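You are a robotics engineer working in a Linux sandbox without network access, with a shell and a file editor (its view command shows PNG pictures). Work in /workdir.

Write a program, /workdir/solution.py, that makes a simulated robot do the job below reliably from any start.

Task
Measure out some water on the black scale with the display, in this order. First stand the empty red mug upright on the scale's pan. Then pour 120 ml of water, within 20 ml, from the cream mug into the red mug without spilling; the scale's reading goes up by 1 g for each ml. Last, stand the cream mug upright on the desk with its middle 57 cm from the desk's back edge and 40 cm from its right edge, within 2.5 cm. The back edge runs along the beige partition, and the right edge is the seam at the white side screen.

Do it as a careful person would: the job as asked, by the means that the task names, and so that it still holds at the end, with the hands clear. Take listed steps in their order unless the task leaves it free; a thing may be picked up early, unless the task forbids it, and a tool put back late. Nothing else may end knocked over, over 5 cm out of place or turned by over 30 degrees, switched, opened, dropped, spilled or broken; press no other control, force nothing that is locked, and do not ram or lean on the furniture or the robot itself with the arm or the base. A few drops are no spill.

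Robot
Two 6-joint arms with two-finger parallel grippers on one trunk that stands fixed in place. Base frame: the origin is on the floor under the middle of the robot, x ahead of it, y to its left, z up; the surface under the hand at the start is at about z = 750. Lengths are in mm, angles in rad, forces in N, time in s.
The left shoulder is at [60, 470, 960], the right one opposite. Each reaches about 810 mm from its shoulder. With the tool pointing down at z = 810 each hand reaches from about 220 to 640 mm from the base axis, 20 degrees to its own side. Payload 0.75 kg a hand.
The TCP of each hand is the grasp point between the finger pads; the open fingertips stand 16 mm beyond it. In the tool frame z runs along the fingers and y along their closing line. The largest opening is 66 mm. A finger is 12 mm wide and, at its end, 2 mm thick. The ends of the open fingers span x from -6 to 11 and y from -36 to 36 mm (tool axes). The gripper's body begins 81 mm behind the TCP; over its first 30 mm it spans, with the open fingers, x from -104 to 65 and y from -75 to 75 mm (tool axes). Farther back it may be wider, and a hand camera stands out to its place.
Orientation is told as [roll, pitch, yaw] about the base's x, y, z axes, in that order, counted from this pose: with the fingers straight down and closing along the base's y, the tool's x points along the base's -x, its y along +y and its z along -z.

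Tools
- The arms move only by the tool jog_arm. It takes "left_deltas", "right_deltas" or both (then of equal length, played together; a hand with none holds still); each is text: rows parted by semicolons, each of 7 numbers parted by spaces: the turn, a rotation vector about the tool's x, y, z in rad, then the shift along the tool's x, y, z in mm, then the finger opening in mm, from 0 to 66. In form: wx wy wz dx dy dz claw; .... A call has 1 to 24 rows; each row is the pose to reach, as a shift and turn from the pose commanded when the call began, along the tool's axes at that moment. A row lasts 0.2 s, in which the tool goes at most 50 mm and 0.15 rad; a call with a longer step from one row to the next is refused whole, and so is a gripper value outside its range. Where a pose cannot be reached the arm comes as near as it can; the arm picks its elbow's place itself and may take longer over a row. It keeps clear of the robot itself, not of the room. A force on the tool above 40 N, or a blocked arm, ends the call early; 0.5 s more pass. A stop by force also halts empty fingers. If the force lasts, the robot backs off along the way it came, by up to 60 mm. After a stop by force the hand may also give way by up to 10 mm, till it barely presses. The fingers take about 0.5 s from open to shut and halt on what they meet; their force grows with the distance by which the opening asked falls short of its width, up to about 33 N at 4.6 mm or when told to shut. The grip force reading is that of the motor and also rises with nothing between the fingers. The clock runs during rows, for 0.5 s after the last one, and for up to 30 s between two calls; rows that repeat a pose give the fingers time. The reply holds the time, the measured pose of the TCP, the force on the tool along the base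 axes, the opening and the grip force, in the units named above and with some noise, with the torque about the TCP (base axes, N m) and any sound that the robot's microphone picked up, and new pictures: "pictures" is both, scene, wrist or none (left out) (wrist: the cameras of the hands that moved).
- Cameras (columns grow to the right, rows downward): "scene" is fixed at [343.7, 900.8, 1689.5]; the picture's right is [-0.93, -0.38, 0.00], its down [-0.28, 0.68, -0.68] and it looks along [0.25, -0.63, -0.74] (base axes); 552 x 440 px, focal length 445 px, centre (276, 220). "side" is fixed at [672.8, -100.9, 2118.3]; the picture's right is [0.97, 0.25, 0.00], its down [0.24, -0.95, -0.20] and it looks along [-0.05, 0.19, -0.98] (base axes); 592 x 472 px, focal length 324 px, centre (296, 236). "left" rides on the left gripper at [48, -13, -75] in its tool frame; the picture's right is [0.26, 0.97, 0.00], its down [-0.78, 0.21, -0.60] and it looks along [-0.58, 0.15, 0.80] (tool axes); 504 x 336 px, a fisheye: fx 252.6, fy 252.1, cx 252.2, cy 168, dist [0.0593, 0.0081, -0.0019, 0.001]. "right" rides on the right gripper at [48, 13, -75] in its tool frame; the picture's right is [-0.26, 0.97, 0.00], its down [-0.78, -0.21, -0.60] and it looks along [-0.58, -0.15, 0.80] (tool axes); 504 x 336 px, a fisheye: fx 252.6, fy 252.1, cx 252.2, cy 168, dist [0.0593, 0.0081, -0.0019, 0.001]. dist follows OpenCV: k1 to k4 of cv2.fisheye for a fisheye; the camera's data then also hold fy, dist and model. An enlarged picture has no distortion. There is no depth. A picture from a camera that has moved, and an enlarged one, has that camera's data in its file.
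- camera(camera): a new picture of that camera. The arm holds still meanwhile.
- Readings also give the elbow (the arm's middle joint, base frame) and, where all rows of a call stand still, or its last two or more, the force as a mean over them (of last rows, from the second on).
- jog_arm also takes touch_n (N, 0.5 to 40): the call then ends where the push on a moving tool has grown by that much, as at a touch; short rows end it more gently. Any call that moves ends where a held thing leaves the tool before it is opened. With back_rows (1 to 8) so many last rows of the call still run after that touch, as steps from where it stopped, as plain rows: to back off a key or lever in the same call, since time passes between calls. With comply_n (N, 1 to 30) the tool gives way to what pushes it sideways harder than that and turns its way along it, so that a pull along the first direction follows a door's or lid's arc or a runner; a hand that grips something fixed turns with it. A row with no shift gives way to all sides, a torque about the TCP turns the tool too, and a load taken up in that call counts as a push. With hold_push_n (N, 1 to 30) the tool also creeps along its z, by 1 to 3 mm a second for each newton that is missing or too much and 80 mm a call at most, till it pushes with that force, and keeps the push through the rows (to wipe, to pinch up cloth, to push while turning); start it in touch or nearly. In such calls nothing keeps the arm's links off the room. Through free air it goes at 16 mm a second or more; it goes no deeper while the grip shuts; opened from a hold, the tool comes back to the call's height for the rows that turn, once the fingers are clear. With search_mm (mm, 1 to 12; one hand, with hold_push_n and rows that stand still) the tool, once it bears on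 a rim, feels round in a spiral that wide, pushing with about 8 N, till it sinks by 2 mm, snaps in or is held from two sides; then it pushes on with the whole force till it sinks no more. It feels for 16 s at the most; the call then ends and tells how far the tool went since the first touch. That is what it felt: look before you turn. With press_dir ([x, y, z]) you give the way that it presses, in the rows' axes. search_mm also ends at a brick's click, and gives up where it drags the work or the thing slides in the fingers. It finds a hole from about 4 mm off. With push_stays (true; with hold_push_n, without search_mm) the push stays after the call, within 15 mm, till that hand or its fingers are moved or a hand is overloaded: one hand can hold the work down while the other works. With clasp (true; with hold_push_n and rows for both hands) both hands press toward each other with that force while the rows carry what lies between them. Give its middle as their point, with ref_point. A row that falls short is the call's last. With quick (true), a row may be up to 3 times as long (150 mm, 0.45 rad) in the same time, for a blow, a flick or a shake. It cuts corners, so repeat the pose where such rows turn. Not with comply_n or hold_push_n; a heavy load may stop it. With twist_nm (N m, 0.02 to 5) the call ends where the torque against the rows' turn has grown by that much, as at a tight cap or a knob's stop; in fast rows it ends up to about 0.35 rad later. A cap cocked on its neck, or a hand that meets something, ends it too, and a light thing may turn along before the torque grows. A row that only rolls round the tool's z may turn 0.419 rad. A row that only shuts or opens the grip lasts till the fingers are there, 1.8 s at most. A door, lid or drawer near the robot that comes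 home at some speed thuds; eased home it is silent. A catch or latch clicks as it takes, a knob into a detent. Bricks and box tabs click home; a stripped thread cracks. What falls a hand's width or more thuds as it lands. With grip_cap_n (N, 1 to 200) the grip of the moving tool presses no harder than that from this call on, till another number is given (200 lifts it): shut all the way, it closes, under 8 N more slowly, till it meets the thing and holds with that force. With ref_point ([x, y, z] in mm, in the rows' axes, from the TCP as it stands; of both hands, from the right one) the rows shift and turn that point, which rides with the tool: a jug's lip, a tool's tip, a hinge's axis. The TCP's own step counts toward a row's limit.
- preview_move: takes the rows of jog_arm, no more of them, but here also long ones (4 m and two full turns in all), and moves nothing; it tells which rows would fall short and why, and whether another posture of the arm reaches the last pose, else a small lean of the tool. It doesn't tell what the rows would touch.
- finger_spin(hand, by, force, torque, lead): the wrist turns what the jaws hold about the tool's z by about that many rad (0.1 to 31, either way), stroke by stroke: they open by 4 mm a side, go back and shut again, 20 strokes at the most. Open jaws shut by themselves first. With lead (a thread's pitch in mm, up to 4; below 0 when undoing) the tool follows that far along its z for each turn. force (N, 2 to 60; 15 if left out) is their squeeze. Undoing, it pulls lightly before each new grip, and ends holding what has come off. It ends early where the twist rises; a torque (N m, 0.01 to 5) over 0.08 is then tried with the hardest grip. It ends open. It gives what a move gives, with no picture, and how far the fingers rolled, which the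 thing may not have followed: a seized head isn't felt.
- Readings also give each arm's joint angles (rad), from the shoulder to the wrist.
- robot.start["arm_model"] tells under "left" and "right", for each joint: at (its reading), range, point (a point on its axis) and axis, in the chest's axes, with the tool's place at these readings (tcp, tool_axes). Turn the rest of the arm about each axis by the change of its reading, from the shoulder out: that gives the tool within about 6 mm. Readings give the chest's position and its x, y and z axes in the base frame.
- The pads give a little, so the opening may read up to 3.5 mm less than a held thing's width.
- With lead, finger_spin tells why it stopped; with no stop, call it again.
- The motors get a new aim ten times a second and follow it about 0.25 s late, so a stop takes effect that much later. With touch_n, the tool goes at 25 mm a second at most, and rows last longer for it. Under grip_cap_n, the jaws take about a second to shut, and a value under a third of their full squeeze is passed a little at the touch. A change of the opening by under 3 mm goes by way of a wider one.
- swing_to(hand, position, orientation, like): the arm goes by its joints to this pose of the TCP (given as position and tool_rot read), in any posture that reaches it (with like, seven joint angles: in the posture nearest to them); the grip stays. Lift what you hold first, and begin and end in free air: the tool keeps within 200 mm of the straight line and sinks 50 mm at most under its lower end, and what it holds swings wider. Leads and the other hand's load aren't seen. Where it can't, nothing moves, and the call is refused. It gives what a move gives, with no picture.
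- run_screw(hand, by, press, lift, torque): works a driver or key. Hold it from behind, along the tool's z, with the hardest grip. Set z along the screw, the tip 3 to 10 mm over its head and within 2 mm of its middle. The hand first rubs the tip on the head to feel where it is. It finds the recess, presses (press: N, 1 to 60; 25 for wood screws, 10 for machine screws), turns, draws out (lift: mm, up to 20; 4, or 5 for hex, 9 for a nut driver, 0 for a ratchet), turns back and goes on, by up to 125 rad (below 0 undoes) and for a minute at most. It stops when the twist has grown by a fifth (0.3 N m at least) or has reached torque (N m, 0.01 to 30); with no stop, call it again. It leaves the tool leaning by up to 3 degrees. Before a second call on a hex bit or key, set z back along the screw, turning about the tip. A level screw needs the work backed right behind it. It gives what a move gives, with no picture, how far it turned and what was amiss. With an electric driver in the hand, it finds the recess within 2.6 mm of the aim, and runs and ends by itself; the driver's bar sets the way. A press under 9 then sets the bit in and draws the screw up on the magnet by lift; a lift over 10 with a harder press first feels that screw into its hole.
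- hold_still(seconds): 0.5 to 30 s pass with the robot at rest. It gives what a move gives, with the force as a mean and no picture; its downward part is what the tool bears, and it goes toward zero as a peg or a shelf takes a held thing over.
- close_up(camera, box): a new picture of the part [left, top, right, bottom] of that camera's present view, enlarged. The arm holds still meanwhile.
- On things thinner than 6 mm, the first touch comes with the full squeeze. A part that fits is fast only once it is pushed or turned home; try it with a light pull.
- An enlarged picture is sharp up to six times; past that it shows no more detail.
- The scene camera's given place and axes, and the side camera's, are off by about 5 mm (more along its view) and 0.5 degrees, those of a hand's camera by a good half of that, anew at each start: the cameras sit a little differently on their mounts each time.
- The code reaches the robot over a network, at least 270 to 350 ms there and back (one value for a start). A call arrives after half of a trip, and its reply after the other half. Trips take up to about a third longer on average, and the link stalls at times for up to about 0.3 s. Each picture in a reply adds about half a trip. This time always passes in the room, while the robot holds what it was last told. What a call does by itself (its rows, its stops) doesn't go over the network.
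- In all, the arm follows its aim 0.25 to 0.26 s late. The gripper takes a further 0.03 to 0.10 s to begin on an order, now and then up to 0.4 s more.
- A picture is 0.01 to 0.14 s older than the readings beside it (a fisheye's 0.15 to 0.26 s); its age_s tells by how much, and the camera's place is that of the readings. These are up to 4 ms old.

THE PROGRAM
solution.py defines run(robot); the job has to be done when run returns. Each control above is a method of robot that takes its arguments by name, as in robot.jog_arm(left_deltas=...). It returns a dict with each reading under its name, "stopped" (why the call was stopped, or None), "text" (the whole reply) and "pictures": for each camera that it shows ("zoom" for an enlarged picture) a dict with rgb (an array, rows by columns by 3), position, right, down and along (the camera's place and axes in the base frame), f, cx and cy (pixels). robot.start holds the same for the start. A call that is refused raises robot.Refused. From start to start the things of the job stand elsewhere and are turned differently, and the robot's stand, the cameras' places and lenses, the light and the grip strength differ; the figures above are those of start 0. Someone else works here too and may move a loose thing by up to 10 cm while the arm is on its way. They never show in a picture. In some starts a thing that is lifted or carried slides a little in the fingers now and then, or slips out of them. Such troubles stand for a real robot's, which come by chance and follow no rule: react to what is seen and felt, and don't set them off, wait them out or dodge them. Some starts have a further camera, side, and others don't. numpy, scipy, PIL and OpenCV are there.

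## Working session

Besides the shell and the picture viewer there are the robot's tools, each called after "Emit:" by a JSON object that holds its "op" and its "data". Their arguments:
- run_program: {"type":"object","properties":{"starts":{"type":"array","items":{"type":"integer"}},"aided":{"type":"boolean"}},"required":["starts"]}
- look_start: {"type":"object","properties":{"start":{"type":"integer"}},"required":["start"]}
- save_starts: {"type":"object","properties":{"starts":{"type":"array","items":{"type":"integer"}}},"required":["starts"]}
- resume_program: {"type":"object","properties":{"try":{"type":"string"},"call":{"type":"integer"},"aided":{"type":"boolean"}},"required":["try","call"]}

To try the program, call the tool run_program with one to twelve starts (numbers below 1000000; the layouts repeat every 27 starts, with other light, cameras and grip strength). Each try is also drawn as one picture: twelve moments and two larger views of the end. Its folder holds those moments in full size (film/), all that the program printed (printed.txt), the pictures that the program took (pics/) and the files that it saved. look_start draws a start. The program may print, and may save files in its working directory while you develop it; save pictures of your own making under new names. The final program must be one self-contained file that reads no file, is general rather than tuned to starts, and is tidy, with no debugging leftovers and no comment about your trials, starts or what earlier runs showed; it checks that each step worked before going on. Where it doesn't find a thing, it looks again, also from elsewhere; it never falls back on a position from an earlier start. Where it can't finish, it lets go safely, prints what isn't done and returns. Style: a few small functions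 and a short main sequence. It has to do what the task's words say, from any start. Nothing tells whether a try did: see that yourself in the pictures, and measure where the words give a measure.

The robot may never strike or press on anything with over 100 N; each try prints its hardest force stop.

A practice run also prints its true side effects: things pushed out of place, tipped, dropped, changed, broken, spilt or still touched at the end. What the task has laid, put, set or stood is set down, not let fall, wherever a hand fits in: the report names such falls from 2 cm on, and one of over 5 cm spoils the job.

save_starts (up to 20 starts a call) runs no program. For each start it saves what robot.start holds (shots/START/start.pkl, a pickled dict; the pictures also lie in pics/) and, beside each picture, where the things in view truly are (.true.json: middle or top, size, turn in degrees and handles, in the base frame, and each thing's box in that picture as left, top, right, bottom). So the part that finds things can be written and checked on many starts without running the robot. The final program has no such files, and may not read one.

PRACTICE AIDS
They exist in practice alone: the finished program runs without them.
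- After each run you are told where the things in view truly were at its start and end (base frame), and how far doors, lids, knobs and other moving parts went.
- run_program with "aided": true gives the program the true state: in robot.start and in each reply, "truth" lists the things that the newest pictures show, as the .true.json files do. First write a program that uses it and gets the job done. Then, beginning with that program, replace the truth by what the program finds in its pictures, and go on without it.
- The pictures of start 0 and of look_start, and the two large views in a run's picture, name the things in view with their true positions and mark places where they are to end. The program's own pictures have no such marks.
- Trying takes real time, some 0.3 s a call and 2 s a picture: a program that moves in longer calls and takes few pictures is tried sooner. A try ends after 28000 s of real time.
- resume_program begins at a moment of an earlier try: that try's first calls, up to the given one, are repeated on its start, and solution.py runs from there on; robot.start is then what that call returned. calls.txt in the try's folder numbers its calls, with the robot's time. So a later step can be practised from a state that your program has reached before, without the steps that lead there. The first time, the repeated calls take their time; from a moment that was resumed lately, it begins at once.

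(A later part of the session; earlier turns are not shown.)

```bash
cd /workdir; cat src/c_arm.py
```

```text
# ---------------------------------------------------------------- the arms

MIRROR = {'left': np.array([-1, 1, 1, -1, 1, -1]), 'right': np.ones(6)}
SHOULDER = {'left': np.array([60.0, 470.0, 960.0]), 'right': np.array([60.0, -470.0, 960.0])}
UPPER_ARM, KINK, FOREARM, WRIST = 305.9, 0.1965, 300.0, 199.8
LOWEST = np.array([-3.05, -1.81, 0.03, -3.05, -1.83, -3.05])
HIGHEST = np.array([3.05, 1.22, 3.10, 3.05, 2.19, 3.05])
MASSES, EASY_MOMENT, SURE_MOMENT = np.array([0.8, 1.0, 0.45]), 1.19, 1.28
SAG, DRAG = np.array([0, 0.032, 0.0135, 0, 0, 0]), 0.011
FRICTION = np.array([0.003, 0.010, 0.003, 0.0045, 0.004, 0.004])
ROW_TIME, WIDE, CLEAR_Z = 0.2, 66.0, 1020.0


def chain(side, joints):
    """The shoulder, elbow, wrist and TCP, and the tool's axes, at these joint angles."""
    q = joints * MIRROR[side]
    upper_arm, forearm = (spin(Z, q[0]) @ spin(Y, q[1] + bend) for bend in (KINK, q[2]))
    R = forearm @ spin(Z, q[3]) @ spin(Y, q[4]) @ spin(Z, q[5])
    links = [SHOULDER[side], UPPER_ARM * upper_arm[:, 2], FOREARM * forearm[:, 2], WRIST * R[:, 2]]
    return np.cumsum(links, axis=0), R


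def forward(side, joints):
    points, R = chain(side, joints)
    return points[-1], R


def inverse(side, p, R):
    """The joint angles for a tool pose, elbow up and wrist bent down; None if it is out of reach."""
    wrist = p - WRIST * R[:, 2] - SHOULDER[side]
    cosine = (wrist @ wrist - UPPER_ARM ** 2 - FOREARM ** 2) / (2 * UPPER_ARM * FOREARM)
    if abs(cosine) > 1:
        return None
    bend, waist = np.arccos(cosine), azimuth(wrist)
    slope = np.arctan2(norm(wrist[:2]), wrist[2]) - np.arctan2(FOREARM * np.sin(bend), UPPER_ARM + FOREARM * cosine)
    M = (spin(Z, waist) @ spin(Y, slope + bend)).T @ R
    hand = azimuth(M[:, 2]), np.arccos(M[2, 2]), np.arctan2(M[2, 1], -M[2, 0])
    return MIRROR[side] * [waist, slope - KINK, bend + KINK, *hand]


def joint_path(side, poses, stride):
    """The joint angles for a row of tool poses; None if one is out of reach or a joint would jump between two."""
    path = [inverse(side, *pose) for pose in poses]
    if any(joints is None for joints in path) or np.abs(np.diff(path, axis=0)).max() > stride:
        return None
    return path


def moments(side, joints, load=0.0, place=None):
    """What gravity asks of each joint, in kg m, with a load at this place or else at the TCP."""
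    points = chain(side, joints)[0]
    radii = np.r_[points, [points[-1] if place is None else place]] @ heading(joints[0] * MIRROR[side][0]) / 1000
    return np.array([0, *((radii[1:] - radius) @ [*MASSES, load] for radius in radii[:2]), 0, 0, 0])


def tool(facing, lean=0.0):
    """Tool axes with the camera looking towards this azimuth and the fingers leaning that way from straight down."""
    return spin(Z, facing) @ spin(Y, -lean) @ DOWN


def eased(seconds):
    count = max(1, int(np.ceil(seconds / ROW_TIME)))
    return (1 - np.cos(np.pi * np.arange(1, count + 1) / count)) / 2


def strain(side, p, R, load=0.0, place=None):
    """How awkward and heavy a tool pose is: 0 if easy, infinite if beyond the joints or near a dead point."""
    joints = inverse(side, p, R)
    if joints is None:
        return np.inf
    margins = np.r_[np.minimum(joints - LOWEST, HIGHEST - joints) - 0.15, joints[2] - 0.85, joints[4] - 0.25]
    heavy = (max(moments(side, joints, load, place)[1] - EASY_MOMENT, 0) / 0.06) ** 2
    return np.inf if margins.min() < 0 else np.clip(1 - margins / 0.5, 0, 1) ** 2 @ [1, 1, 1, 1, 1, 1, 5, 1] + heavy


class Arm:
    """One arm. Poses are true ones: its joints' offsets, sag and friction are made up for here."""

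    def __init__(self, robot, side):
        self.robot, self.side = robot, side
        self.offsets, self.play, self.bias = np.zeros((3, 6))
        self.opening, self.load = WIDE, 0.0
        self.note(robot.start)
        self.take_bearings()

    def note(self, reply):
        self.joints = np.delete(reply[self.side + '_joint angles'], 2)
        self.gap = reply[self.side + '_opening']

    def pose(self):
        return forward(self.side, self.joints + self.offsets + self.play)

    def take_bearings(self):
        """Commands the pose that the arm has, since rows count from the commanded one."""
        self.command = self.joints - SAG * moments(self.side, self.joints, self.load)
        p, R = forward(self.side, self.command)
        angles, like = Rotation.from_matrix(R @ DOWN).as_euler('xyz').tolist(), np.insert(self.command, 2, 0).tolist()
        with contextlib.suppress(self.robot.Refused):
            self.note(self.robot.swing_to(hand=self.side, position=p.tolist(), orientation=angles, like=like))

    def jog(self, commands):
        """Plays joint commands as rows."""
        poses = [forward(self.side, self.command)]
        for command in commands:
            start, end = poses[-1], forward(self.side, command)
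            count = int(max(norm(end[0] - start[0]) / 49, norm(turn_of(end[1] @ start[1].T)) / 0.148)) + 1
            poses += [between(start, end, k / count) for k in range(1, count + 1)]
        for first in range(0, len(poses) - 1, 24):
            p0, R0 = poses[first]
            rows = [[*turn_of(R0.T @ R), *(R0.T @ (p - p0)), self.opening] for p, R in poses[first + 1:first + 25]]
            self.play_rows('; '.join(' '.join(f'{value:.5f}' for value in row) for row in rows))
        self.command = commands[-1]

    def play_rows(self, text):
        try:
            reply = self.robot.jog_arm(**{self.side + '_deltas': text})
            self.note(reply)
            trouble = reply['stopped']
        except self.robot.Refused as refusal:
            trouble = str(refusal)
        if trouble:
            self.take_bearings()
            raise Mishap(f'the {self.side} arm did not get there ({trouble})')

    def follow(self, path, rest=2, learn=0.5):
        """Goes along true joint angles, one set a row, leading each joint by its friction and easing off at the end."""
        path = np.array(path) - self.offsets - self.play
        lead, commands = np.zeros(6), []
        for joints, step in zip(path, np.diff([self.joints, *path], axis=0)):
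            lead, weight = np.clip(lead + step / 0.003, -1, 1), moments(self.side, joints, self.load)
            still = joints - SAG * weight - self.bias
            commands.append(still + lead * (FRICTION + DRAG * np.abs(weight)))
        self.jog(commands + [commands[-1]] * rest + [still])
        self.bias = self.bias + learn * np.clip(self.joints - path[-1], -0.03, 0.03) * np.abs(lead)

    def solve(self, poses):
        path = joint_path(self.side, [self.pose(), *poses], 1.5)
        if path is None:
            raise Mishap(f'the {self.side} hand cannot reach {poses[-1][0].round()}')
        return path[1:]

    def move(self, p, R, speed=120.0, learn=0.5):
        """Goes in a straight line, at this mean speed; a radian counts as 250 mm."""
        start = self.pose()
        length = max(norm(p - start[0]), 250 * norm(turn_of(R @ start[1].T)))
        self.follow(self.solve([between(start, (p, R), share) for share in eased(length / speed + 0.3)]), learn=learn)

    def settle(self, p, R, speed=120.0):
        """Goes to a pose and corrects what the arm falls short of it."""
        for _ in range(3):
            self.move(p, R, speed)
            now = self.pose()
            if norm(now[0] - p) < 3 and norm(turn_of(now[1] @ R.T)) < 0.02:
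                return

    def overloaded(self, pose, load):
        """Whether the shoulder may be too weak to rise from this pose with this load."""
        joints = inverse(self.side, *pose)
        return joints is None or moments(self.side, joints, load)[1] > SURE_MOMENT

    def spared(self, poses):
        """These poses, shifted a little inwards, or as far outwards as it takes for the shoulder not to rise."""
        shifted = [self.pose()]
        for p, R in poses:
            joints = inverse(self.side, *shifted[-1])
            elbow = chain(self.side, self.joints if joints is None else joints)[0][1] - SHOULDER[self.side]
            wrist = p - WRIST * R[:, 2] - SHOULDER[self.side]
            shift = norm(elbow[:2]) + np.sqrt(max(FOREARM ** 2 - (wrist[2] - elbow[2]) ** 2, 0)) - norm(wrist[:2])
            shifted.append((p + np.clip(shift, -7, 28) * heading(azimuth(wrist)), R))
        return shifted[1:]

    def swing(self, angle):
        """Turns the hand about the vertical through its wrist."""
        p, R = self.pose()
        turns = [spin(Z, angle * share) @ R for share in eased(abs(angle) / 0.25)]
        self.follow(self.solve([(p + WRIST * (S - R)[:, 2], S) for S in turns]), learn=0)

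    def raised(self, p, R, height):
        """A pose lifted to this height, or as near to it as the arm reaches with ease."""
        poses = [(p + rise * Z, R) for rise in np.arange(height - p[2], 0, -10)]
        return next((pose for pose in poses if strain(self.side, *pose) < np.inf), (p, R))

    def travel(self, p, R):
        """Takes the empty hand to a pose by its joints, by way of a height that clears all things."""
        if self.pose()[0][2] < CLEAR_Z - 20:
            self.move(*self.raised(*self.pose(), CLEAR_Z), speed=150)
        self.play[:] = 0
        start, end = self.joints + self.offsets, inverse(self.side, *self.raised(p, R, CLEAR_Z))
        seconds = np.max(np.abs(end - start) / [0.35, 0.35, 0.4, 0.6, 0.5, 0.5]) + 0.5
        self.follow([start + (end - start) * share for share in eased(seconds)])
        if norm(self.pose()[0] - p) > 15:
            self.move(p, R)

    def park(self):
        rest = SHOULDER[self.side] + [190, 0, 140]
        if norm(self.pose()[0] - rest) > 40:
            self.opening = WIDE
            self.travel(rest, tool(0))

    def grip(self, opening):
        self.opening = opening
        self.jog([self.command] * 4)

    def vantages(self, target, facing, distance, height):
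        """Easy poses from which the hand's camera sees a point, with costs: the less, the nearer to what is asked."""
        found = []
        for swing, back in itertools.product(np.arange(-180, 180, 10) * DEG, range(75, 700, 25)):
            p = (target - back * heading(facing + swing)) * [1, 1, 0] + height * Z
            R = tool(facing + swing, np.arctan2(back, height - target[2]) - 14 * DEG)
            cost = strain(self.side, p, R) + abs(swing) / 0.4 + abs(back - distance) / 100
            if cost < np.inf and p[0] > PLATFORM_X + 30:
                found.append((cost, (p, R)))
        return sorted(found, key=lambda entry: entry[0])
```

```bash
cd /workdir; cat src/b_vision.py; ls runs | tail -30; cat dev/trace.py
```

```text
# ---------------------------------------------------------------- fitting models to pictures

LIGHT, YELLOW, RED = range(3)
STEP, RIDGE = 1, 2


class Body:
    """A pose that pictures may correct; spread tells how far off it may be (three shifts, three turns)."""

    def __init__(self, p, R, spread):
        self.place(p, R, spread)

    def place(self, p, R, spread):
        self.p, self.R = np.array(p, float), np.array(R)
        self.guess, self.spread = (self.p, self.R), np.array(spread, float)

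    def drift(self):
        return np.r_[self.p - self.guess[0], turn_of(self.R @ self.guess[1].T)]

    def at(self, local):
        return self.p + np.asarray(local) @ self.R.T


class View:
    """A picture as light, yellowness and redness. Its mount is the camera's true place and its turn from its data."""

    def __init__(self, picture, white, mount):
        self.picture, self.mount = picture, mount
        r, g, b = cv2.split(picture['rgb'].astype(np.float32) / np.float32(white))
        self.channels = [cv2.GaussianBlur(c, (0, 0), 0.7) for c in ((r + g + b) / 3, g - b, r - g)]

    def project(self, points):
        pic = self.picture
        q = (points - self.mount.p) @ self.mount.R @ np.array([pic['right'], pic['down'], pic['along']]).T
        if pic.get('model') == 'fisheye':
            off = np.hypot(q[..., 0], q[..., 1]) + 1e-9
            angle = np.minimum(np.arctan2(off, q[..., 2]), 1.5)
            scale = angle * np.polyval([*pic['dist'][::-1], 1], angle ** 2) / off
        else:
            scale = 1 / np.maximum(q[..., 2], 1e-3)
        return q[..., :2] * scale[..., None] * [pic['f'], pic.get('fy', pic['f'])] + [pic['cx'], pic['cy']]

    def sample(self, image, pixels):
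        """Values of an image at these pixels; nan outside it."""
        flat = np.clip(pixels, -9, 9999).reshape(-1, pixels.shape[-2], 2).astype(np.float32)
        parts = [cv2.remap(image, flat[i:i + 30000], None, cv2.INTER_LINEAR, borderValue=np.nan)
                 for i in range(0, len(flat), 30000)]
        return np.concatenate(parts).reshape(pixels.shape[:-1])

    def read(self, channel, points):
        return self.sample(self.channels[channel], self.project(points))


def white_of(picture):
    """The colour of the plain bright surfaces in a whole picture."""
    pixels = picture['rgb'].reshape(-1, 3)[::7].astype(float)
    return np.median(pixels[pixels.min(1) >= np.percentile(pixels.min(1), 70)], axis=0)


def find_edge(view, points, tangents, inner, channel, kind, least, reach):
    """Looks across a model curve for its step or ridge; gives the curve's normals, the hits and which are good."""
    pixels = view.project(points)
    along = unit(view.project(points + tangents) - pixels)
    normals = along[:, ::-1] * [1, -1]
    normals *= np.sign(np.sum(normals * (pixels - view.project(inner)), -1, keepdims=True))
    per_mm = view.picture['f'] / norm(points - view.mount.p).mean()
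    reach = max(reach * per_mm, 2.5)
    width = max(1.0, reach / 12, (0.4 if kind == STEP else 1.0) * per_mm)
    count = int(2 * reach / width) + 8
    offsets = np.arange(-count, count + 1) * width / 2
    profile = view.sample(view.channels[abs(channel)], pixels[:, None] + offsets[:, None] * normals[:, None])
    response = -gaussian_filter1d(profile, 2, order=kind, truncate=3) * (5 if kind == STEP else 12) * np.sign(least)
    response = np.nan_to_num(response)
    favoured = np.minimum(response, 6 * abs(least)) + 0.1 * response
    best = np.argmax((favoured * np.exp(-(offsets / reach) ** 2))[:, 7:-7], axis=1) + 7
    rows = np.arange(len(points))
    for _ in range(3):
        best = np.clip(best + np.sign(response[rows, best + 1] - response[rows, best - 1]).astype(int)
                       * (np.maximum(response[rows, best + 1], response[rows, best - 1]) > response[rows, best]),
                       1, 2 * count - 1)
    before, peak, after = (response[rows, best + k] for k in (-1, 0, 1))
    shift = offsets[best] + np.clip((before - after) / (before + after - 2 * peak - 1e-9), -1, 1) * width / 4
    good = (peak > abs(least)) & (before > 0) & (after > 0)
    return normals, pixels + shift[:, None] * normals, good, per_mm


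def spreads(bodies):
    return np.diag(np.concatenate([body.spread for body in bodies]) ** 2)


def adjust(pairs, bodies, covariance=None):
    """Moves the bodies, things or camera mounts, till the outline of each pair's thing lies on its view's edges.

    Gives the share of each outline that found its edge, and the bodies' covariance after the fit.
    """
    slot = {body: slice(6 * i, 6 * i + 6) for i, body in enumerate(bodies)}
    stiffness = np.linalg.inv(spreads(bodies) if covariance is None else covariance)
    for reach in (14, 10, 7, 5, 3.5, 2.5, 2.5):
        rows, misses, noises, owners = [], [], [], []
        totals = np.zeros(len(pairs))
        for i, (thing, view) in enumerate(pairs):
            for points, tangents, inner, *look in thing.curves(view.mount.p):
                normals, hits, good, per_mm = find_edge(view, points, tangents, inner, *look, reach)
                totals[i] += len(points)
                points, normals, hits = points[good], normals[good], hits[good]
                pixels = view.project(points)
                slope = np.stack([np.sum((view.project(points + e) - pixels) * normals, -1) for e in (X, Y, Z)], -1)
                row = np.zeros((len(points), len(stiffness)))
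                for body, sign in ((thing, 1), (view.mount, -1)):
                    if body in slot:
                        row[:, slot[body]] = sign * np.c_[slope, np.cross(points - body.p, slope)]
                rows.append(row / per_mm)
                misses.append(np.sum((hits - pixels) * normals, -1) / per_mm)
                noises.append(np.full(len(points), 0.6 + 0.5 / per_mm))
                owners.append(np.full(len(points), i))
        rows, misses, noises, owners = map(np.concatenate, (rows, misses, noises, owners))
        pull = stiffness @ np.concatenate([body.drift() for body in bodies])
        change = np.zeros(len(stiffness))
        for slack in (1.0, 0.6, 0.4, 0.25, 0.25):
            rest = misses - rows @ change
            weights = 1 / (1 + (rest / (slack * reach + noises / 2)) ** 2) ** 2 / (2.5 * noises) ** 2
            information = (rows.T * weights) @ rows + stiffness
            change = np.linalg.solve(information, (rows.T * weights) @ misses - pull)
        for body in bodies:
            body.p, body.R = body.p + change[slot[body]][:3], turn(change[slot[body]][3:]) @ body.R
    close = np.abs(misses - rows @ change) < noises
    return np.bincount(owners[close], minlength=len(pairs)) / totals, np.linalg.inv(information)


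def fitted(thing, p, R, view):
    """A copy of a thing, fitted to one picture from this pose on, with the share of its outline that was found."""
    trial = copy.copy(thing)
    trial.place(p, R, thing.spread)
    trial.share = adjust([(trial, view)], [trial])[0][0]
    return trial


def aim(view, things, widest):
    """Turns a camera, whose data may be far off, to where the things' outlines show the most contrast."""
    turns = turn(grid(*[np.linspace(-widest, widest, 15)] * 3).reshape(-1, 3))
    eye, scores = view.mount.p, 0
    for thing in things:
        for points, tangents, inner, channel, kind, least in thing.curves(eye):
            if kind == STEP:
                rays = unit(points - eye)[::2]
                across = unit(np.cross(points - eye, tangents))[::2]
                across *= 0.115 * widest * np.sign(np.sum(across * (points - inner)[::2], -1, keepdims=True))
                inside, outside = (view.read(channel, eye + 300 * (rays + k * across) @ turns) for k in (-1, 1))
                scores = scores + np.nan_to_num(np.clip((inside - outside) / (2 * least), -1, 1)).sum(1)
    scores = scores - 6 * norm(turn_of(turns)) / widest
    view.mount.R = turns[np.argmax(scores)] @ view.mount.R


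def peaks(scores, places, count, apart):
    """Indices of the best scores, no two of them at nearby places."""
    scores, found = scores.copy(), []
    for _ in range(count):
        found.append(int(np.argmax(scores)))
        scores[norm(places - places[found[-1]]) < apart] = -np.inf
    return found


# ---------------------------------------------------------------- the things

STANDING = [80, 80, 0.3, 0.002, 0.002, 0.002]
LYING = [80, 80, 0.3, 0.002, 0.002, 0.5]
HELD = [8, 8, 8, 0.12, 0.12, 0.12]
LOOSE = [2, 2, 2, 0.01, 0.01, 0.01]
EXACT = [0.3, 0.3, 0.3, 0.0003, 0.0003, 0.0003]


class Mug(Body):
    """Its place is the middle of its foot; its z runs up its axis and its x towards the handle."""

    def __init__(self, name, mass):
        super().__init__(Z * DESK_Z, np.eye(3), STANDING)
        self.name, self.is_red, self.mass, self.holder, self.hold = name, 'red' in name, mass, None, None

    def note_hold(self, arm):
        """Notes the pose of the tool that holds it, in its own axes."""
        p, R = arm.pose()
        self.holder, self.hold = arm, ((p - self.p) @ self.R, self.R.T @ R)

    def stand(self, foot, R):
        self.holder = None
        self.place(foot, R, STANDING)

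    def ride(self):
        p, R = self.holder.pose()
        self.place(p - R @ self.hold[1].T @ self.hold[0], R @ self.hold[1].T, HELD)

    def tint(self, view):
        """How much each pixel looks like this mug's glaze, from 0 to 1."""
        light, yellow, red = view.channels
        if self.is_red:
            return np.clip((red - 0.08) / 0.15, 0, 1) * (yellow < 0.3 * red + 0.05)
        return np.clip((yellow - 0.04) / 0.08, 0, 1) * (red < 0.6 * yellow + 0.03) * (light > 0.45)

    def curves(self, eye):
        local = (eye - self.p) @ self.R
        facing, half = azimuth(local), np.arccos(min(MUG_R / norm(local[:2]), 0.99))
        near = facing + np.linspace(-half, half, 22)[1:-1]
        far = facing + np.linspace(half, 2 * np.pi - half, 26)[1:-1]
        glaze = (RED, STEP, 0.08) if self.is_red else (YELLOW, STEP, 0.04)
        middle, top = self.at(Z * MUG_H / 2), self.at(Z * MUG_H)

        def arc(angles, radius, height):
            return self.at(radius * heading(angles) + height * Z), heading(angles + np.pi / 2) @ self.R.T

        sides = MUG_R * heading(facing + np.array([[half], [-half]])) + np.linspace(10, MUG_H - 6, 12)[:, None] * Z
        found = [(self.at(sides.reshape(-1, 3)), self.R[:, 2], middle, *glaze),
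                 (*arc(near if local[2] > 0 else far, MUG_R - 1, 1.0), middle, *glaze)]
        if self.holder and norm(local) < 200 and local[2] < MUG_H + 35:
            found[1] = (*arc(near, WALL_R - 0.7, MUG_H), middle, LIGHT, STEP, 0.08)
        if local[2] < MUG_H + 0.02 * norm(local):
            return found + [(*arc(near, MUG_R - 0.5, MUG_H - 0.5), middle, *glaze)]
        if self.is_red:
            return found + [(*arc(near, WALL_R, MUG_H), top, RED, STEP, -0.08),
                            (*arc(far, WALL_R - 0.8, MUG_H - 0.5), top, LIGHT, RIDGE, 0.04)]
        return found + [(*arc(np.r_[near, far], WALL_R, MUG_H - 0.5), top, LIGHT, RIDGE, 0.03),
                        (*arc(far[::2], MUG_R - 0.5, MUG_H - 0.5), middle, *glaze)]

    def slips(self):
        """The mug's pose, and the ones that it would have if it had swung or slid in the fingers."""
        pinch, axis = self.at(self.hold[0]), self.R @ self.hold[1][:, 1]
        return [(pinch + R @ (self.p - slide * self.R[:, 2] - pinch), R @ self.R)
                for R in turn(np.outer([0, -11, 11], axis) * DEG) for slide in (0, 11, 24)]

    def candidates(self, view, feet):
        """The few of these places at which an upright mug best explains the picture's colours."""
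        towards = view.mount.p - feet
        facing = azimuth(towards)[:, None]
        half = np.arccos(np.minimum(MUG_R / norm(towards[:, :2]), 0.99))[:, None]
        spots = [(a, 0) for a in (-0.7, -0.35, 0, 0.35, 0.7)] + [(a, h) for a in (-1, 1) for h in (0.2, 0.5, 0.8)]
        spots += [(a, 1) for a in ((-0.6, -0.3, 0, 0.3, 0.6) if self.is_red else (-1.7, -1.35, 1.35, 1.7, 2))]
        angles, heights = np.array(spots).T
        outwards = heading(facing + half * angles)
        rim = feet[:, None] + MUG_R * outwards + heights[:, None] * MUG_H * Z
        across = outwards + np.outer((heights == 1) * 1.0 - (heights == 0), Z)
        if self.is_red:
            across[:, heights == 1] -= 2 * outwards[:, heights == 1]
        tint = self.tint(view).astype(np.float32)
        inside, outside = (view.sample(tint, view.project(rim + k * across)) for k in (-5, 5))
        scores = np.nan_to_num(inside - outside).mean(1)
        return [(foot, self.R) for foot in feet[peaks(scores, feet, 3, 30)]]

    def find_handle(self, views):
        """Turns the mug about its axis to where the pictures show its handle; a hidden one stays where it was."""
        angles = np.arange(72) * 5 * DEG
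        bow = np.array([(50, 84), (58, 83), (66, 77), (71, 66), (70, 54), (64, 41), (55, 30), (48, 24)])
        points = self.at(heading(angles)[:, None] * bow[:, :1] + bow[:, 1:] * Z)
        body = self.at((heading(angles)[:, None] * (MUG_R + 2) + np.outer([0, MUG_H], Z)).reshape(-1, 3))
        scores = 0.15 * np.exp(-(wrap(angles) / 0.3) ** 2)
        for view in views:
            telling = np.ones(view.channels[0].shape, np.uint8)
            hull = cv2.convexHull(np.clip(view.project(body), -5000, 5000).round().astype(np.int32))
            cv2.fillConvexPoly(telling, hull, 0)
            tint = self.tint(view)
            evidence = np.where(tint > 0, 1.5 * tint - 0.5, -0.5 * (view.channels[LIGHT] > 0.5)) * telling
            scores += np.nan_to_num(view.sample(evidence.astype(np.float32), view.project(points))).mean(1)
        self.place(self.p, self.R @ spin(Z, angles[np.argmax(gaussian_filter1d(scores, 1, mode='wrap'))]), self.spread)


def rectangle(half, margin, count):
    """Points on a rectangle's sides, short of its corners, with their tangents and outward directions."""
    spread = np.linspace(-1, 1, count)[:, None]
    sides = [(sign * half[i] * out + spread * (half[1 - i] - margin) * along, along, sign * out)
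             for i, (out, along) in enumerate(((X, Y), (Y, X))) for sign in (-1, 1)]
    return [np.concatenate([np.broadcast_to(side[k], (count, 3)) for side in sides]) for k in range(3)]


GLYPHS = """
....+++.... ....+++.... ...++++.... ...++++.... ......+++.. ..+++++++.. ....+++.... .+++++++++. ...++++.... ...++++....
..+#####+.. ...+###+... ..+#####+.. .++#####+.. .....+###+. .########+. ..++####+.. +#########. .++#####+.. ..+#####+..
.+###+###+. .+#####+... .+#######+. .+#######+. ....+####+. .###++++++. ..#######+. +#########. .+##++###+. .+###+###+.
.+##...##+. .+#++##+... .##+...###. +##+..+##+. ....+####.. .##+....... .+##+..##+. ......+##+. +##+...###. +##+..+##+.
.##+...+##. .++.+##+... .+++...+##. .++....##+. ...+#++##.. .##+....... .##+....... ......+##.. +##+...###. +##+...+##.
+##+...+##. ....+##+... .......###. ......+##+. ..+##++##.. .##+++++... +##+.++.... .....+##+.. .##+..+##+. +##+...+##+
+##+...+##+ ....+##+... ......+##+. ....++##+.. ..+#+.+##.. .########.. +##++###+.. .....+#+... .+###+##+.. +##+...+##+
+##+...+##+ ....+##+... .....+##+.. ...+###+... .+#+..+##.. +###++###+. +####+###+. ....+##+... ..+#####+.. .###+++###+
+##+...+##+ ....+##+... ...++##+... ....++###+. +##+..+##.. .+++...###. +##+...+##. ....+#+.... .+##+.+##+. .+########+
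.##+...+##. ....+##+... ..+###+.... .......###. +##++++##++ .......+##+ +##+...+##+ ...+##+.... +##+...+##. ...+++++##+
.##+...+##. ....+##+... ..###+..... .++....+##. +########## .......+##+ .##+...+##+ ...+##..... +##+...+##+ .......+##.
.+##...##+. ....+##+... .+##+...... +##+...+##. ++++++###++ +##+...+##. .+##...+##. ...##+..... +##+...+##+ .+#+..+##+.
.+###+###+. .++++##+++. +####+++++. .###+++##+. ......+##.. .###+++##+. .+##+++##+. ...##+..... .###+++##+. .+##++###+.
..+#####+.. .#########+ +#########+ .+######+.. ......+##.. .+######+.. ..+#####+.. ..+##+..... .+######+.. ..######+..
....+++.... .+++++++++. .+++++++++. ...+++++... .......++.. ...+++++... ....++++... ...+++..... ...+++++... ...++++....
""".split()


def glyph(digit, blur):
    """How a digit of the display looks, at two pixels a millimetre."""
    light = np.float32([[-'.+#'.index(spot) for spot in line] for line in GLYPHS[digit::10]])
    return cv2.GaussianBlur(cv2.resize(np.pad(light, 2), None, fx=2, fy=2), (0, 0), blur)[4:-4, 4:-4]


class Scale(Body):
    """Its place is the middle of its top; its x runs from the display towards the pan."""
    name = 'scale'

    def __init__(self):
        super().__init__(Z * SCALE_Z, np.eye(3), LYING)

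    def curves(self, eye):
        points, tangents, outwards = rectangle(SCALE_HALF, 22, 16)
        points = points - 3.0 * Z * (np.sum((eye - self.at(points)) @ self.R * outwards, -1) > 0)[:, None]
        pane, pane_tangents, _ = rectangle(DISPLAY_HALF, 3, 8)
        return [(self.at(points), tangents @ self.R.T, self.p, LIGHT, STEP, -0.12),
                (self.at(pane + DISPLAY_AT), pane_tangents @ self.R.T, self.at(DISPLAY_AT), LIGHT, STEP, 0.15)]

    def candidates(self, view, places):
        """The few places and turns at which a dark slab with a pale green display best explains the picture."""
        light, _, red = view.channels
        green = (np.clip(-red / 0.08, 0, 1) * np.clip((light - 0.5) / 0.2, 0, 1)).astype(np.float32)
        around = 10 * heading(np.arange(6) * 60 * DEG)
        scores = np.nan_to_num(view.sample(green, view.project(places[:, None] + around))).mean(1)
        displays = places[peaks(scores, places, 40, 12)]
        turns = turn(np.arange(72)[:, None] * 5 * DEG * Z)
        rim, _, outwards = rectangle(SCALE_HALF, 22, 5)
        pane, _, pane_outwards = rectangle(DISPLAY_HALF, 5, 3)
        pale = np.r_[rim + 8 * outwards - DISPLAY_AT, pane - 4 * pane_outwards]
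        dark = np.r_[rim - 6 * outwards - DISPLAY_AT, pane + 5 * pane_outwards]
        pale, dark = (view.read(LIGHT, displays[:, None, None] + spots @ turns.transpose(0, 2, 1))
                      for spots in (pale, dark))
        scores = np.nan_to_num(np.clip(pale - dark, -0.4, 0.4)).mean(-1)
        best = peaks(scores.max(1), displays, 3, 30)
        return [(displays[i] - turns[scores[i].argmax()] @ DISPLAY_AT, turns[scores[i].argmax()]) for i in best]

    def display(self, view):
        """The three digits that a picture shows, and how well the worst of them matches."""
        spots = grid(np.arange(13.5, -9, -0.5), np.arange(29, -12, -0.5), [0])[:, :, 0]
        face = np.nan_to_num(view.read(LIGHT, self.at(DISPLAY_AT + spots)))
        scores = np.array([[[cv2.matchTemplate(face[:, left:left + 36], glyph(digit, blur), cv2.TM_CCOEFF_NORMED)
                             for digit in range(10)] for left in (0, 22, 44)] for blur in (0.5, 1.5, 2.5)])
        scores = maximum_filter(scores, (1, 1, 1, 3, 3)).transpose(0, 3, 4, 1, 2).reshape(-1, 3, 10)
        best = scores[np.argmax(scores.max(2).sum(1))]
        return int(best.argmax(1) @ [100, 10, 1]), best.max(1).min()

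    def covers(self, points):
        return np.all(np.abs((points - self.p) @ self.R)[..., :2] < SCALE_HALF, axis=-1)

    def way_off(self, p):
        """The least shift that takes a mug at this place clear of the scale."""
        local = ((p - self.p) @ self.R)[:2]
        depths = SCALE_HALF + MUG_R + 12 - np.abs(local)
        axis = np.argmin(depths)
        return np.copysign(max(depths[axis], 0), local[axis]) * self.R[:, axis]

    def ground(self, p):
        """The height of what a mug at this place would come down on."""
        return SCALE_Z if norm(self.way_off(p)) > 8 else DESK_Z


class Desk(Body):
    """Its place is its back right corner; its x runs towards the back and its y to the left."""
    name = 'desk'

    def __init__(self):
        super().__init__(Z * DESK_Z, np.eye(3), EXACT)

    def curves(self, eye):
        back = [np.outer(np.linspace(y, y + 180, 10), Y) for y in range(100, 900, 200)]
        seam = np.outer(np.linspace(-SCREEN_LENGTH - 15, -SCREEN_LENGTH - 215, 30), X)
        return [(self.at(seam), self.R[:, 0], self.at(seam + 20 * Y), LIGHT, RIDGE, -0.02)] + [
            (self.at(part), self.R[:, 1], self.at(part - 20 * X), YELLOW, STEP, -0.06) for part in back]

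    @staticmethod
    def colours(view, points):
        """How beige, and how plainly pale, a picture is at these points."""
        beige = np.clip(np.minimum(view.read(RED, points) / 0.06, view.read(YELLOW, points) / 0.1), 0, 1)
        return np.nan_to_num(beige), (beige < 0.4) & (view.read(LIGHT, points) > 0.45)

    def find_back(self, views, scale):
        """Puts the back edge where grey turns to beige along a line; gives how clearly it does."""
        turns = turn((azimuth(scale.R[:, 0]) + np.arange(-40, 41) * DEG)[:, None] * Z)
        spots = grid(np.arange(150, 900, 4), np.arange(-450, 451, 30), [DESK_Z - SCALE_Z])[:, :, 0]
        points = scale.p + np.einsum('aij,bcj->abci', turns, spots)
        scores = 0
        for view in views:
            beige, pale = self.colours(view, points)
            scores = scores + (beige[:, 6:] * beige[:, 4:-2] * pale[:, :-6] * pale[:, 1:-5]).sum(-1)
        angle, step = np.unravel_index(np.argmax(gaussian_filter1d(scores, 1)), scores.shape)
        self.place(points[angle, step + 3, 15], turns[angle], EXACT)
        return scores.max()

    def find_screen(self, views):
        """Slides the corner along the back edge to where the screen cuts off the partition; gives how clearly."""
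        offsets = np.arange(-1200, -100, 5)
        points = self.at(grid([0], offsets, np.arange(30, 131, 10))[0])
        scores = 0
        for view in views:
            beige, pale = (uniform_filter1d(part * 1.0, 8, axis=0) for part in self.colours(view, points))
            from_left, from_right = ((np.roll(beige, -k, 0) * np.roll(pale, k, 0)).mean(1) for k in (4, -4))
            scores = scores + np.where((view.mount.p - self.p) @ self.R[:, 1] > offsets, from_left, from_right)
        best = np.argmax(scores[8:-8]) + 8
        self.place(self.at(offsets[best] * Y), self.R, EXACT)
        return scores[best]

    def find_seam(self, views):
        """Slides the corner onto the thin dark line before the screen; gives how far that stands out."""
        offsets = np.arange(-90, 90, 1.0)
        points = self.at(grid(np.arange(-SCREEN_LENGTH - 215, -SCREEN_LENGTH - 15, 5), offsets, [0])[:, :, 0])
        offsets, scores = offsets[6:-6], 0
        for view in views:
            light = view.read(LIGHT, points)
            sides = np.minimum(light[:, :-12], light[:, 12:])
            dark = np.clip(np.nan_to_num(sides - light[:, 6:-6]) * (sides > 0.5) / 0.05, 0, 1)
            scores = scores + gaussian_filter1d(dark.sum(0), 2)
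        best = np.argmax(scores)
        self.place(self.at(offsets[best] * Y), self.R, EXACT)
        return scores[best] / (2 + scores[np.abs(offsets - offsets[best]) > 20].max())
031_start55
031_start56
031_start60
031_start63
031_start66
031_start70
031_start76
031_start78
031_start79
031_start80
032_start100
032_start102
032_start78
032_start81
032_start82
032_start83
032_start85
032_start87
032_start90
032_start93
032_start95
032_start97
033_start100
033_start102
033_start109
033_start110
033_start119
033_start81
033_start90
033_start97


# ---- development only: trace
import time as _time, traceback as _tb
_OUT = open('trace.txt', 'w'); _J = {}
def T(*a):
    if 'robot' not in _J: return
    r = _J['robot']; print(f'[{len(r.log) - 1:3d} t={r.t:5.0f}]', *a, file=_OUT, flush=True)
def _truth():
    out = {}
    for n, kw, r in _J['robot'].log[-4:]:
        if isinstance(r, dict):
            for t in (r.get('truth') or []): out[(t['name'], tuple(t.get('centre', t.get('top', ()))))] = t
    return list(out.values())
def _wrap(cls, name, after=None, before=None):
    f = getattr(cls, name)
    def g(self, *a, **k):
        if before: before(self, *a, **k)
        r = f(self, *a, **k)
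        if after: after(self, r, *a, **k)
        return r
    setattr(cls, name, g)
def _hd(h): return f'r{norm(h[0][:2]):.0f} bite{MUG_H - h[0][2]:.0f} lean{np.arcsin(h[1][:, 2] @ heading(azimuth(h[0]) + np.pi / 2)) / DEG:.0f} roll{np.arcsin(h[1][:, 2] @ heading(azimuth(h[0]))) / DEG:.0f}' if h else ''
def _after_look(s, views, *a, **k):
    th = _truth(); out = 'look ' + ''.join(v.camera[0:2] + ' ' for v in views)
    for t in s.things:
        out += f"| {t.name} {''.join(v.camera[:2] for v in s.seen[t])} "
        if t.name == 'scale':
            c = [x for x in th if x['name'] == 'post scale pan']
            if c: out += f"{(t.at(PAN_AT) - c[-1]['top']).round().astype(int)}"
        else:
            mid = t.at([19, 0, 47.5]); c = [x for x in th if x['name'] == 'mug']
            if c:
                x = min(c, key=lambda x: norm(mid - x['centre']))
                out += f"{(mid - x['centre']).round().astype(int)} h{wrap(azimuth(t.R[:, 0]) - x['yaw'] * DEG) / DEG:.0f}"
                if t.holder or x['tilt']: out += f" tilt {np.arccos(min(t.R[2, 2], 1)) / DEG:.1f}/{x['tilt']} hold {_hd(t.hold)} gap {t.holder.gap if t.holder else ''}" + (f" raw {MUG_H - (forward(t.holder.side, t.holder.joints + t.holder.offsets)[0] - t.p) @ t.R[:, 2]:.0f}" if t.holder else '')
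    T(out + ''.join(f' | play {x.side[0]} {x.play / DEG}' for x in a))
_wrap(Sight, 'look', _after_look)
_wrap(Scale, 'display', lambda s, r, v: T('display', v.camera, r))
for _n in ('find_back', 'find_screen', 'find_seam'): _wrap(Desk, _n, lambda s, r, *a, n=_n: T(n, round(float(r), 1), s.at([-570, 400, 0])))
_wrap(Job, 'take', before=lambda s, m, a, p, R: T('TAKE', m.name.split()[0], a.side, p, 'lean', round(np.arccos(-R[2, 2]) / DEG), 'facing', round(azimuth(R[:, 1]) / DEG - 90), 'grip-handle', round(wrap(azimuth(p - m.p) - azimuth(m.R[:, 0])) / DEG)))
_wrap(Job, 'set_down', before=lambda s, m, f, R: T('SET', m.name, f, 'handle', round(azimuth(R[:, 0]) / DEG)))
_wrap(Job, 'relay', lambda s, r, m, l, d: T('relay', r, d))
_wrap(Job, 'weigh', lambda s, r, *a: T('WEIGH', r))
_wrap(Planner, 'route', lambda s, r, *a: T('route', [p.round().astype(int).tolist() for p, R in r]))
_wrap(Arm, 'settle', lambda s, r, p, R, **k: T('settle', s.side, p, s.pose()[0] - p, turn_of(s.pose()[1] @ R.T) / DEG, 'elbow', round(s.joints[2], 2), 'M', round(moments(s.side, s.joints, s.load)[1], 2)))
_burst = burst
def burst(flow, top):
    T('BURST', round(flow, 1), round(top, 1)); return _burst(flow, top)
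_init = Job.__init__
def _i(self, robot): _J['job'] = self; _init(self, robot)
Job.__init__ = _i
_mi = Failure.__init__
def _m(self, *a): T('!!!', type(self).__name__, *a); _mi(self, *a)
Failure.__init__ = _m
_run = run
def run(robot):
    robot = _J['robot'] = Recorder(robot, DROP_SIDE)
    try: _run(robot)
    except Exception:
        T(_tb.format_exc()); print(_tb.format_exc()[-600:])
    finally:
        j = _J['job']; T('END poured', j.poured, 'mark', j.sight.mark())
        robot.save()
DROP_SIDE = False
_wrap(Job, 'tip', lambda s, r, *a: T('reached', round(s.reached, 1)))
_wrap(Job, 'lift', lambda s, r, m, p, R: T('lifted', m.holder.pose()[0] - p, 'M', round(moments(m.holder.side, m.holder.joints, m.mass)[1], 2)))
```

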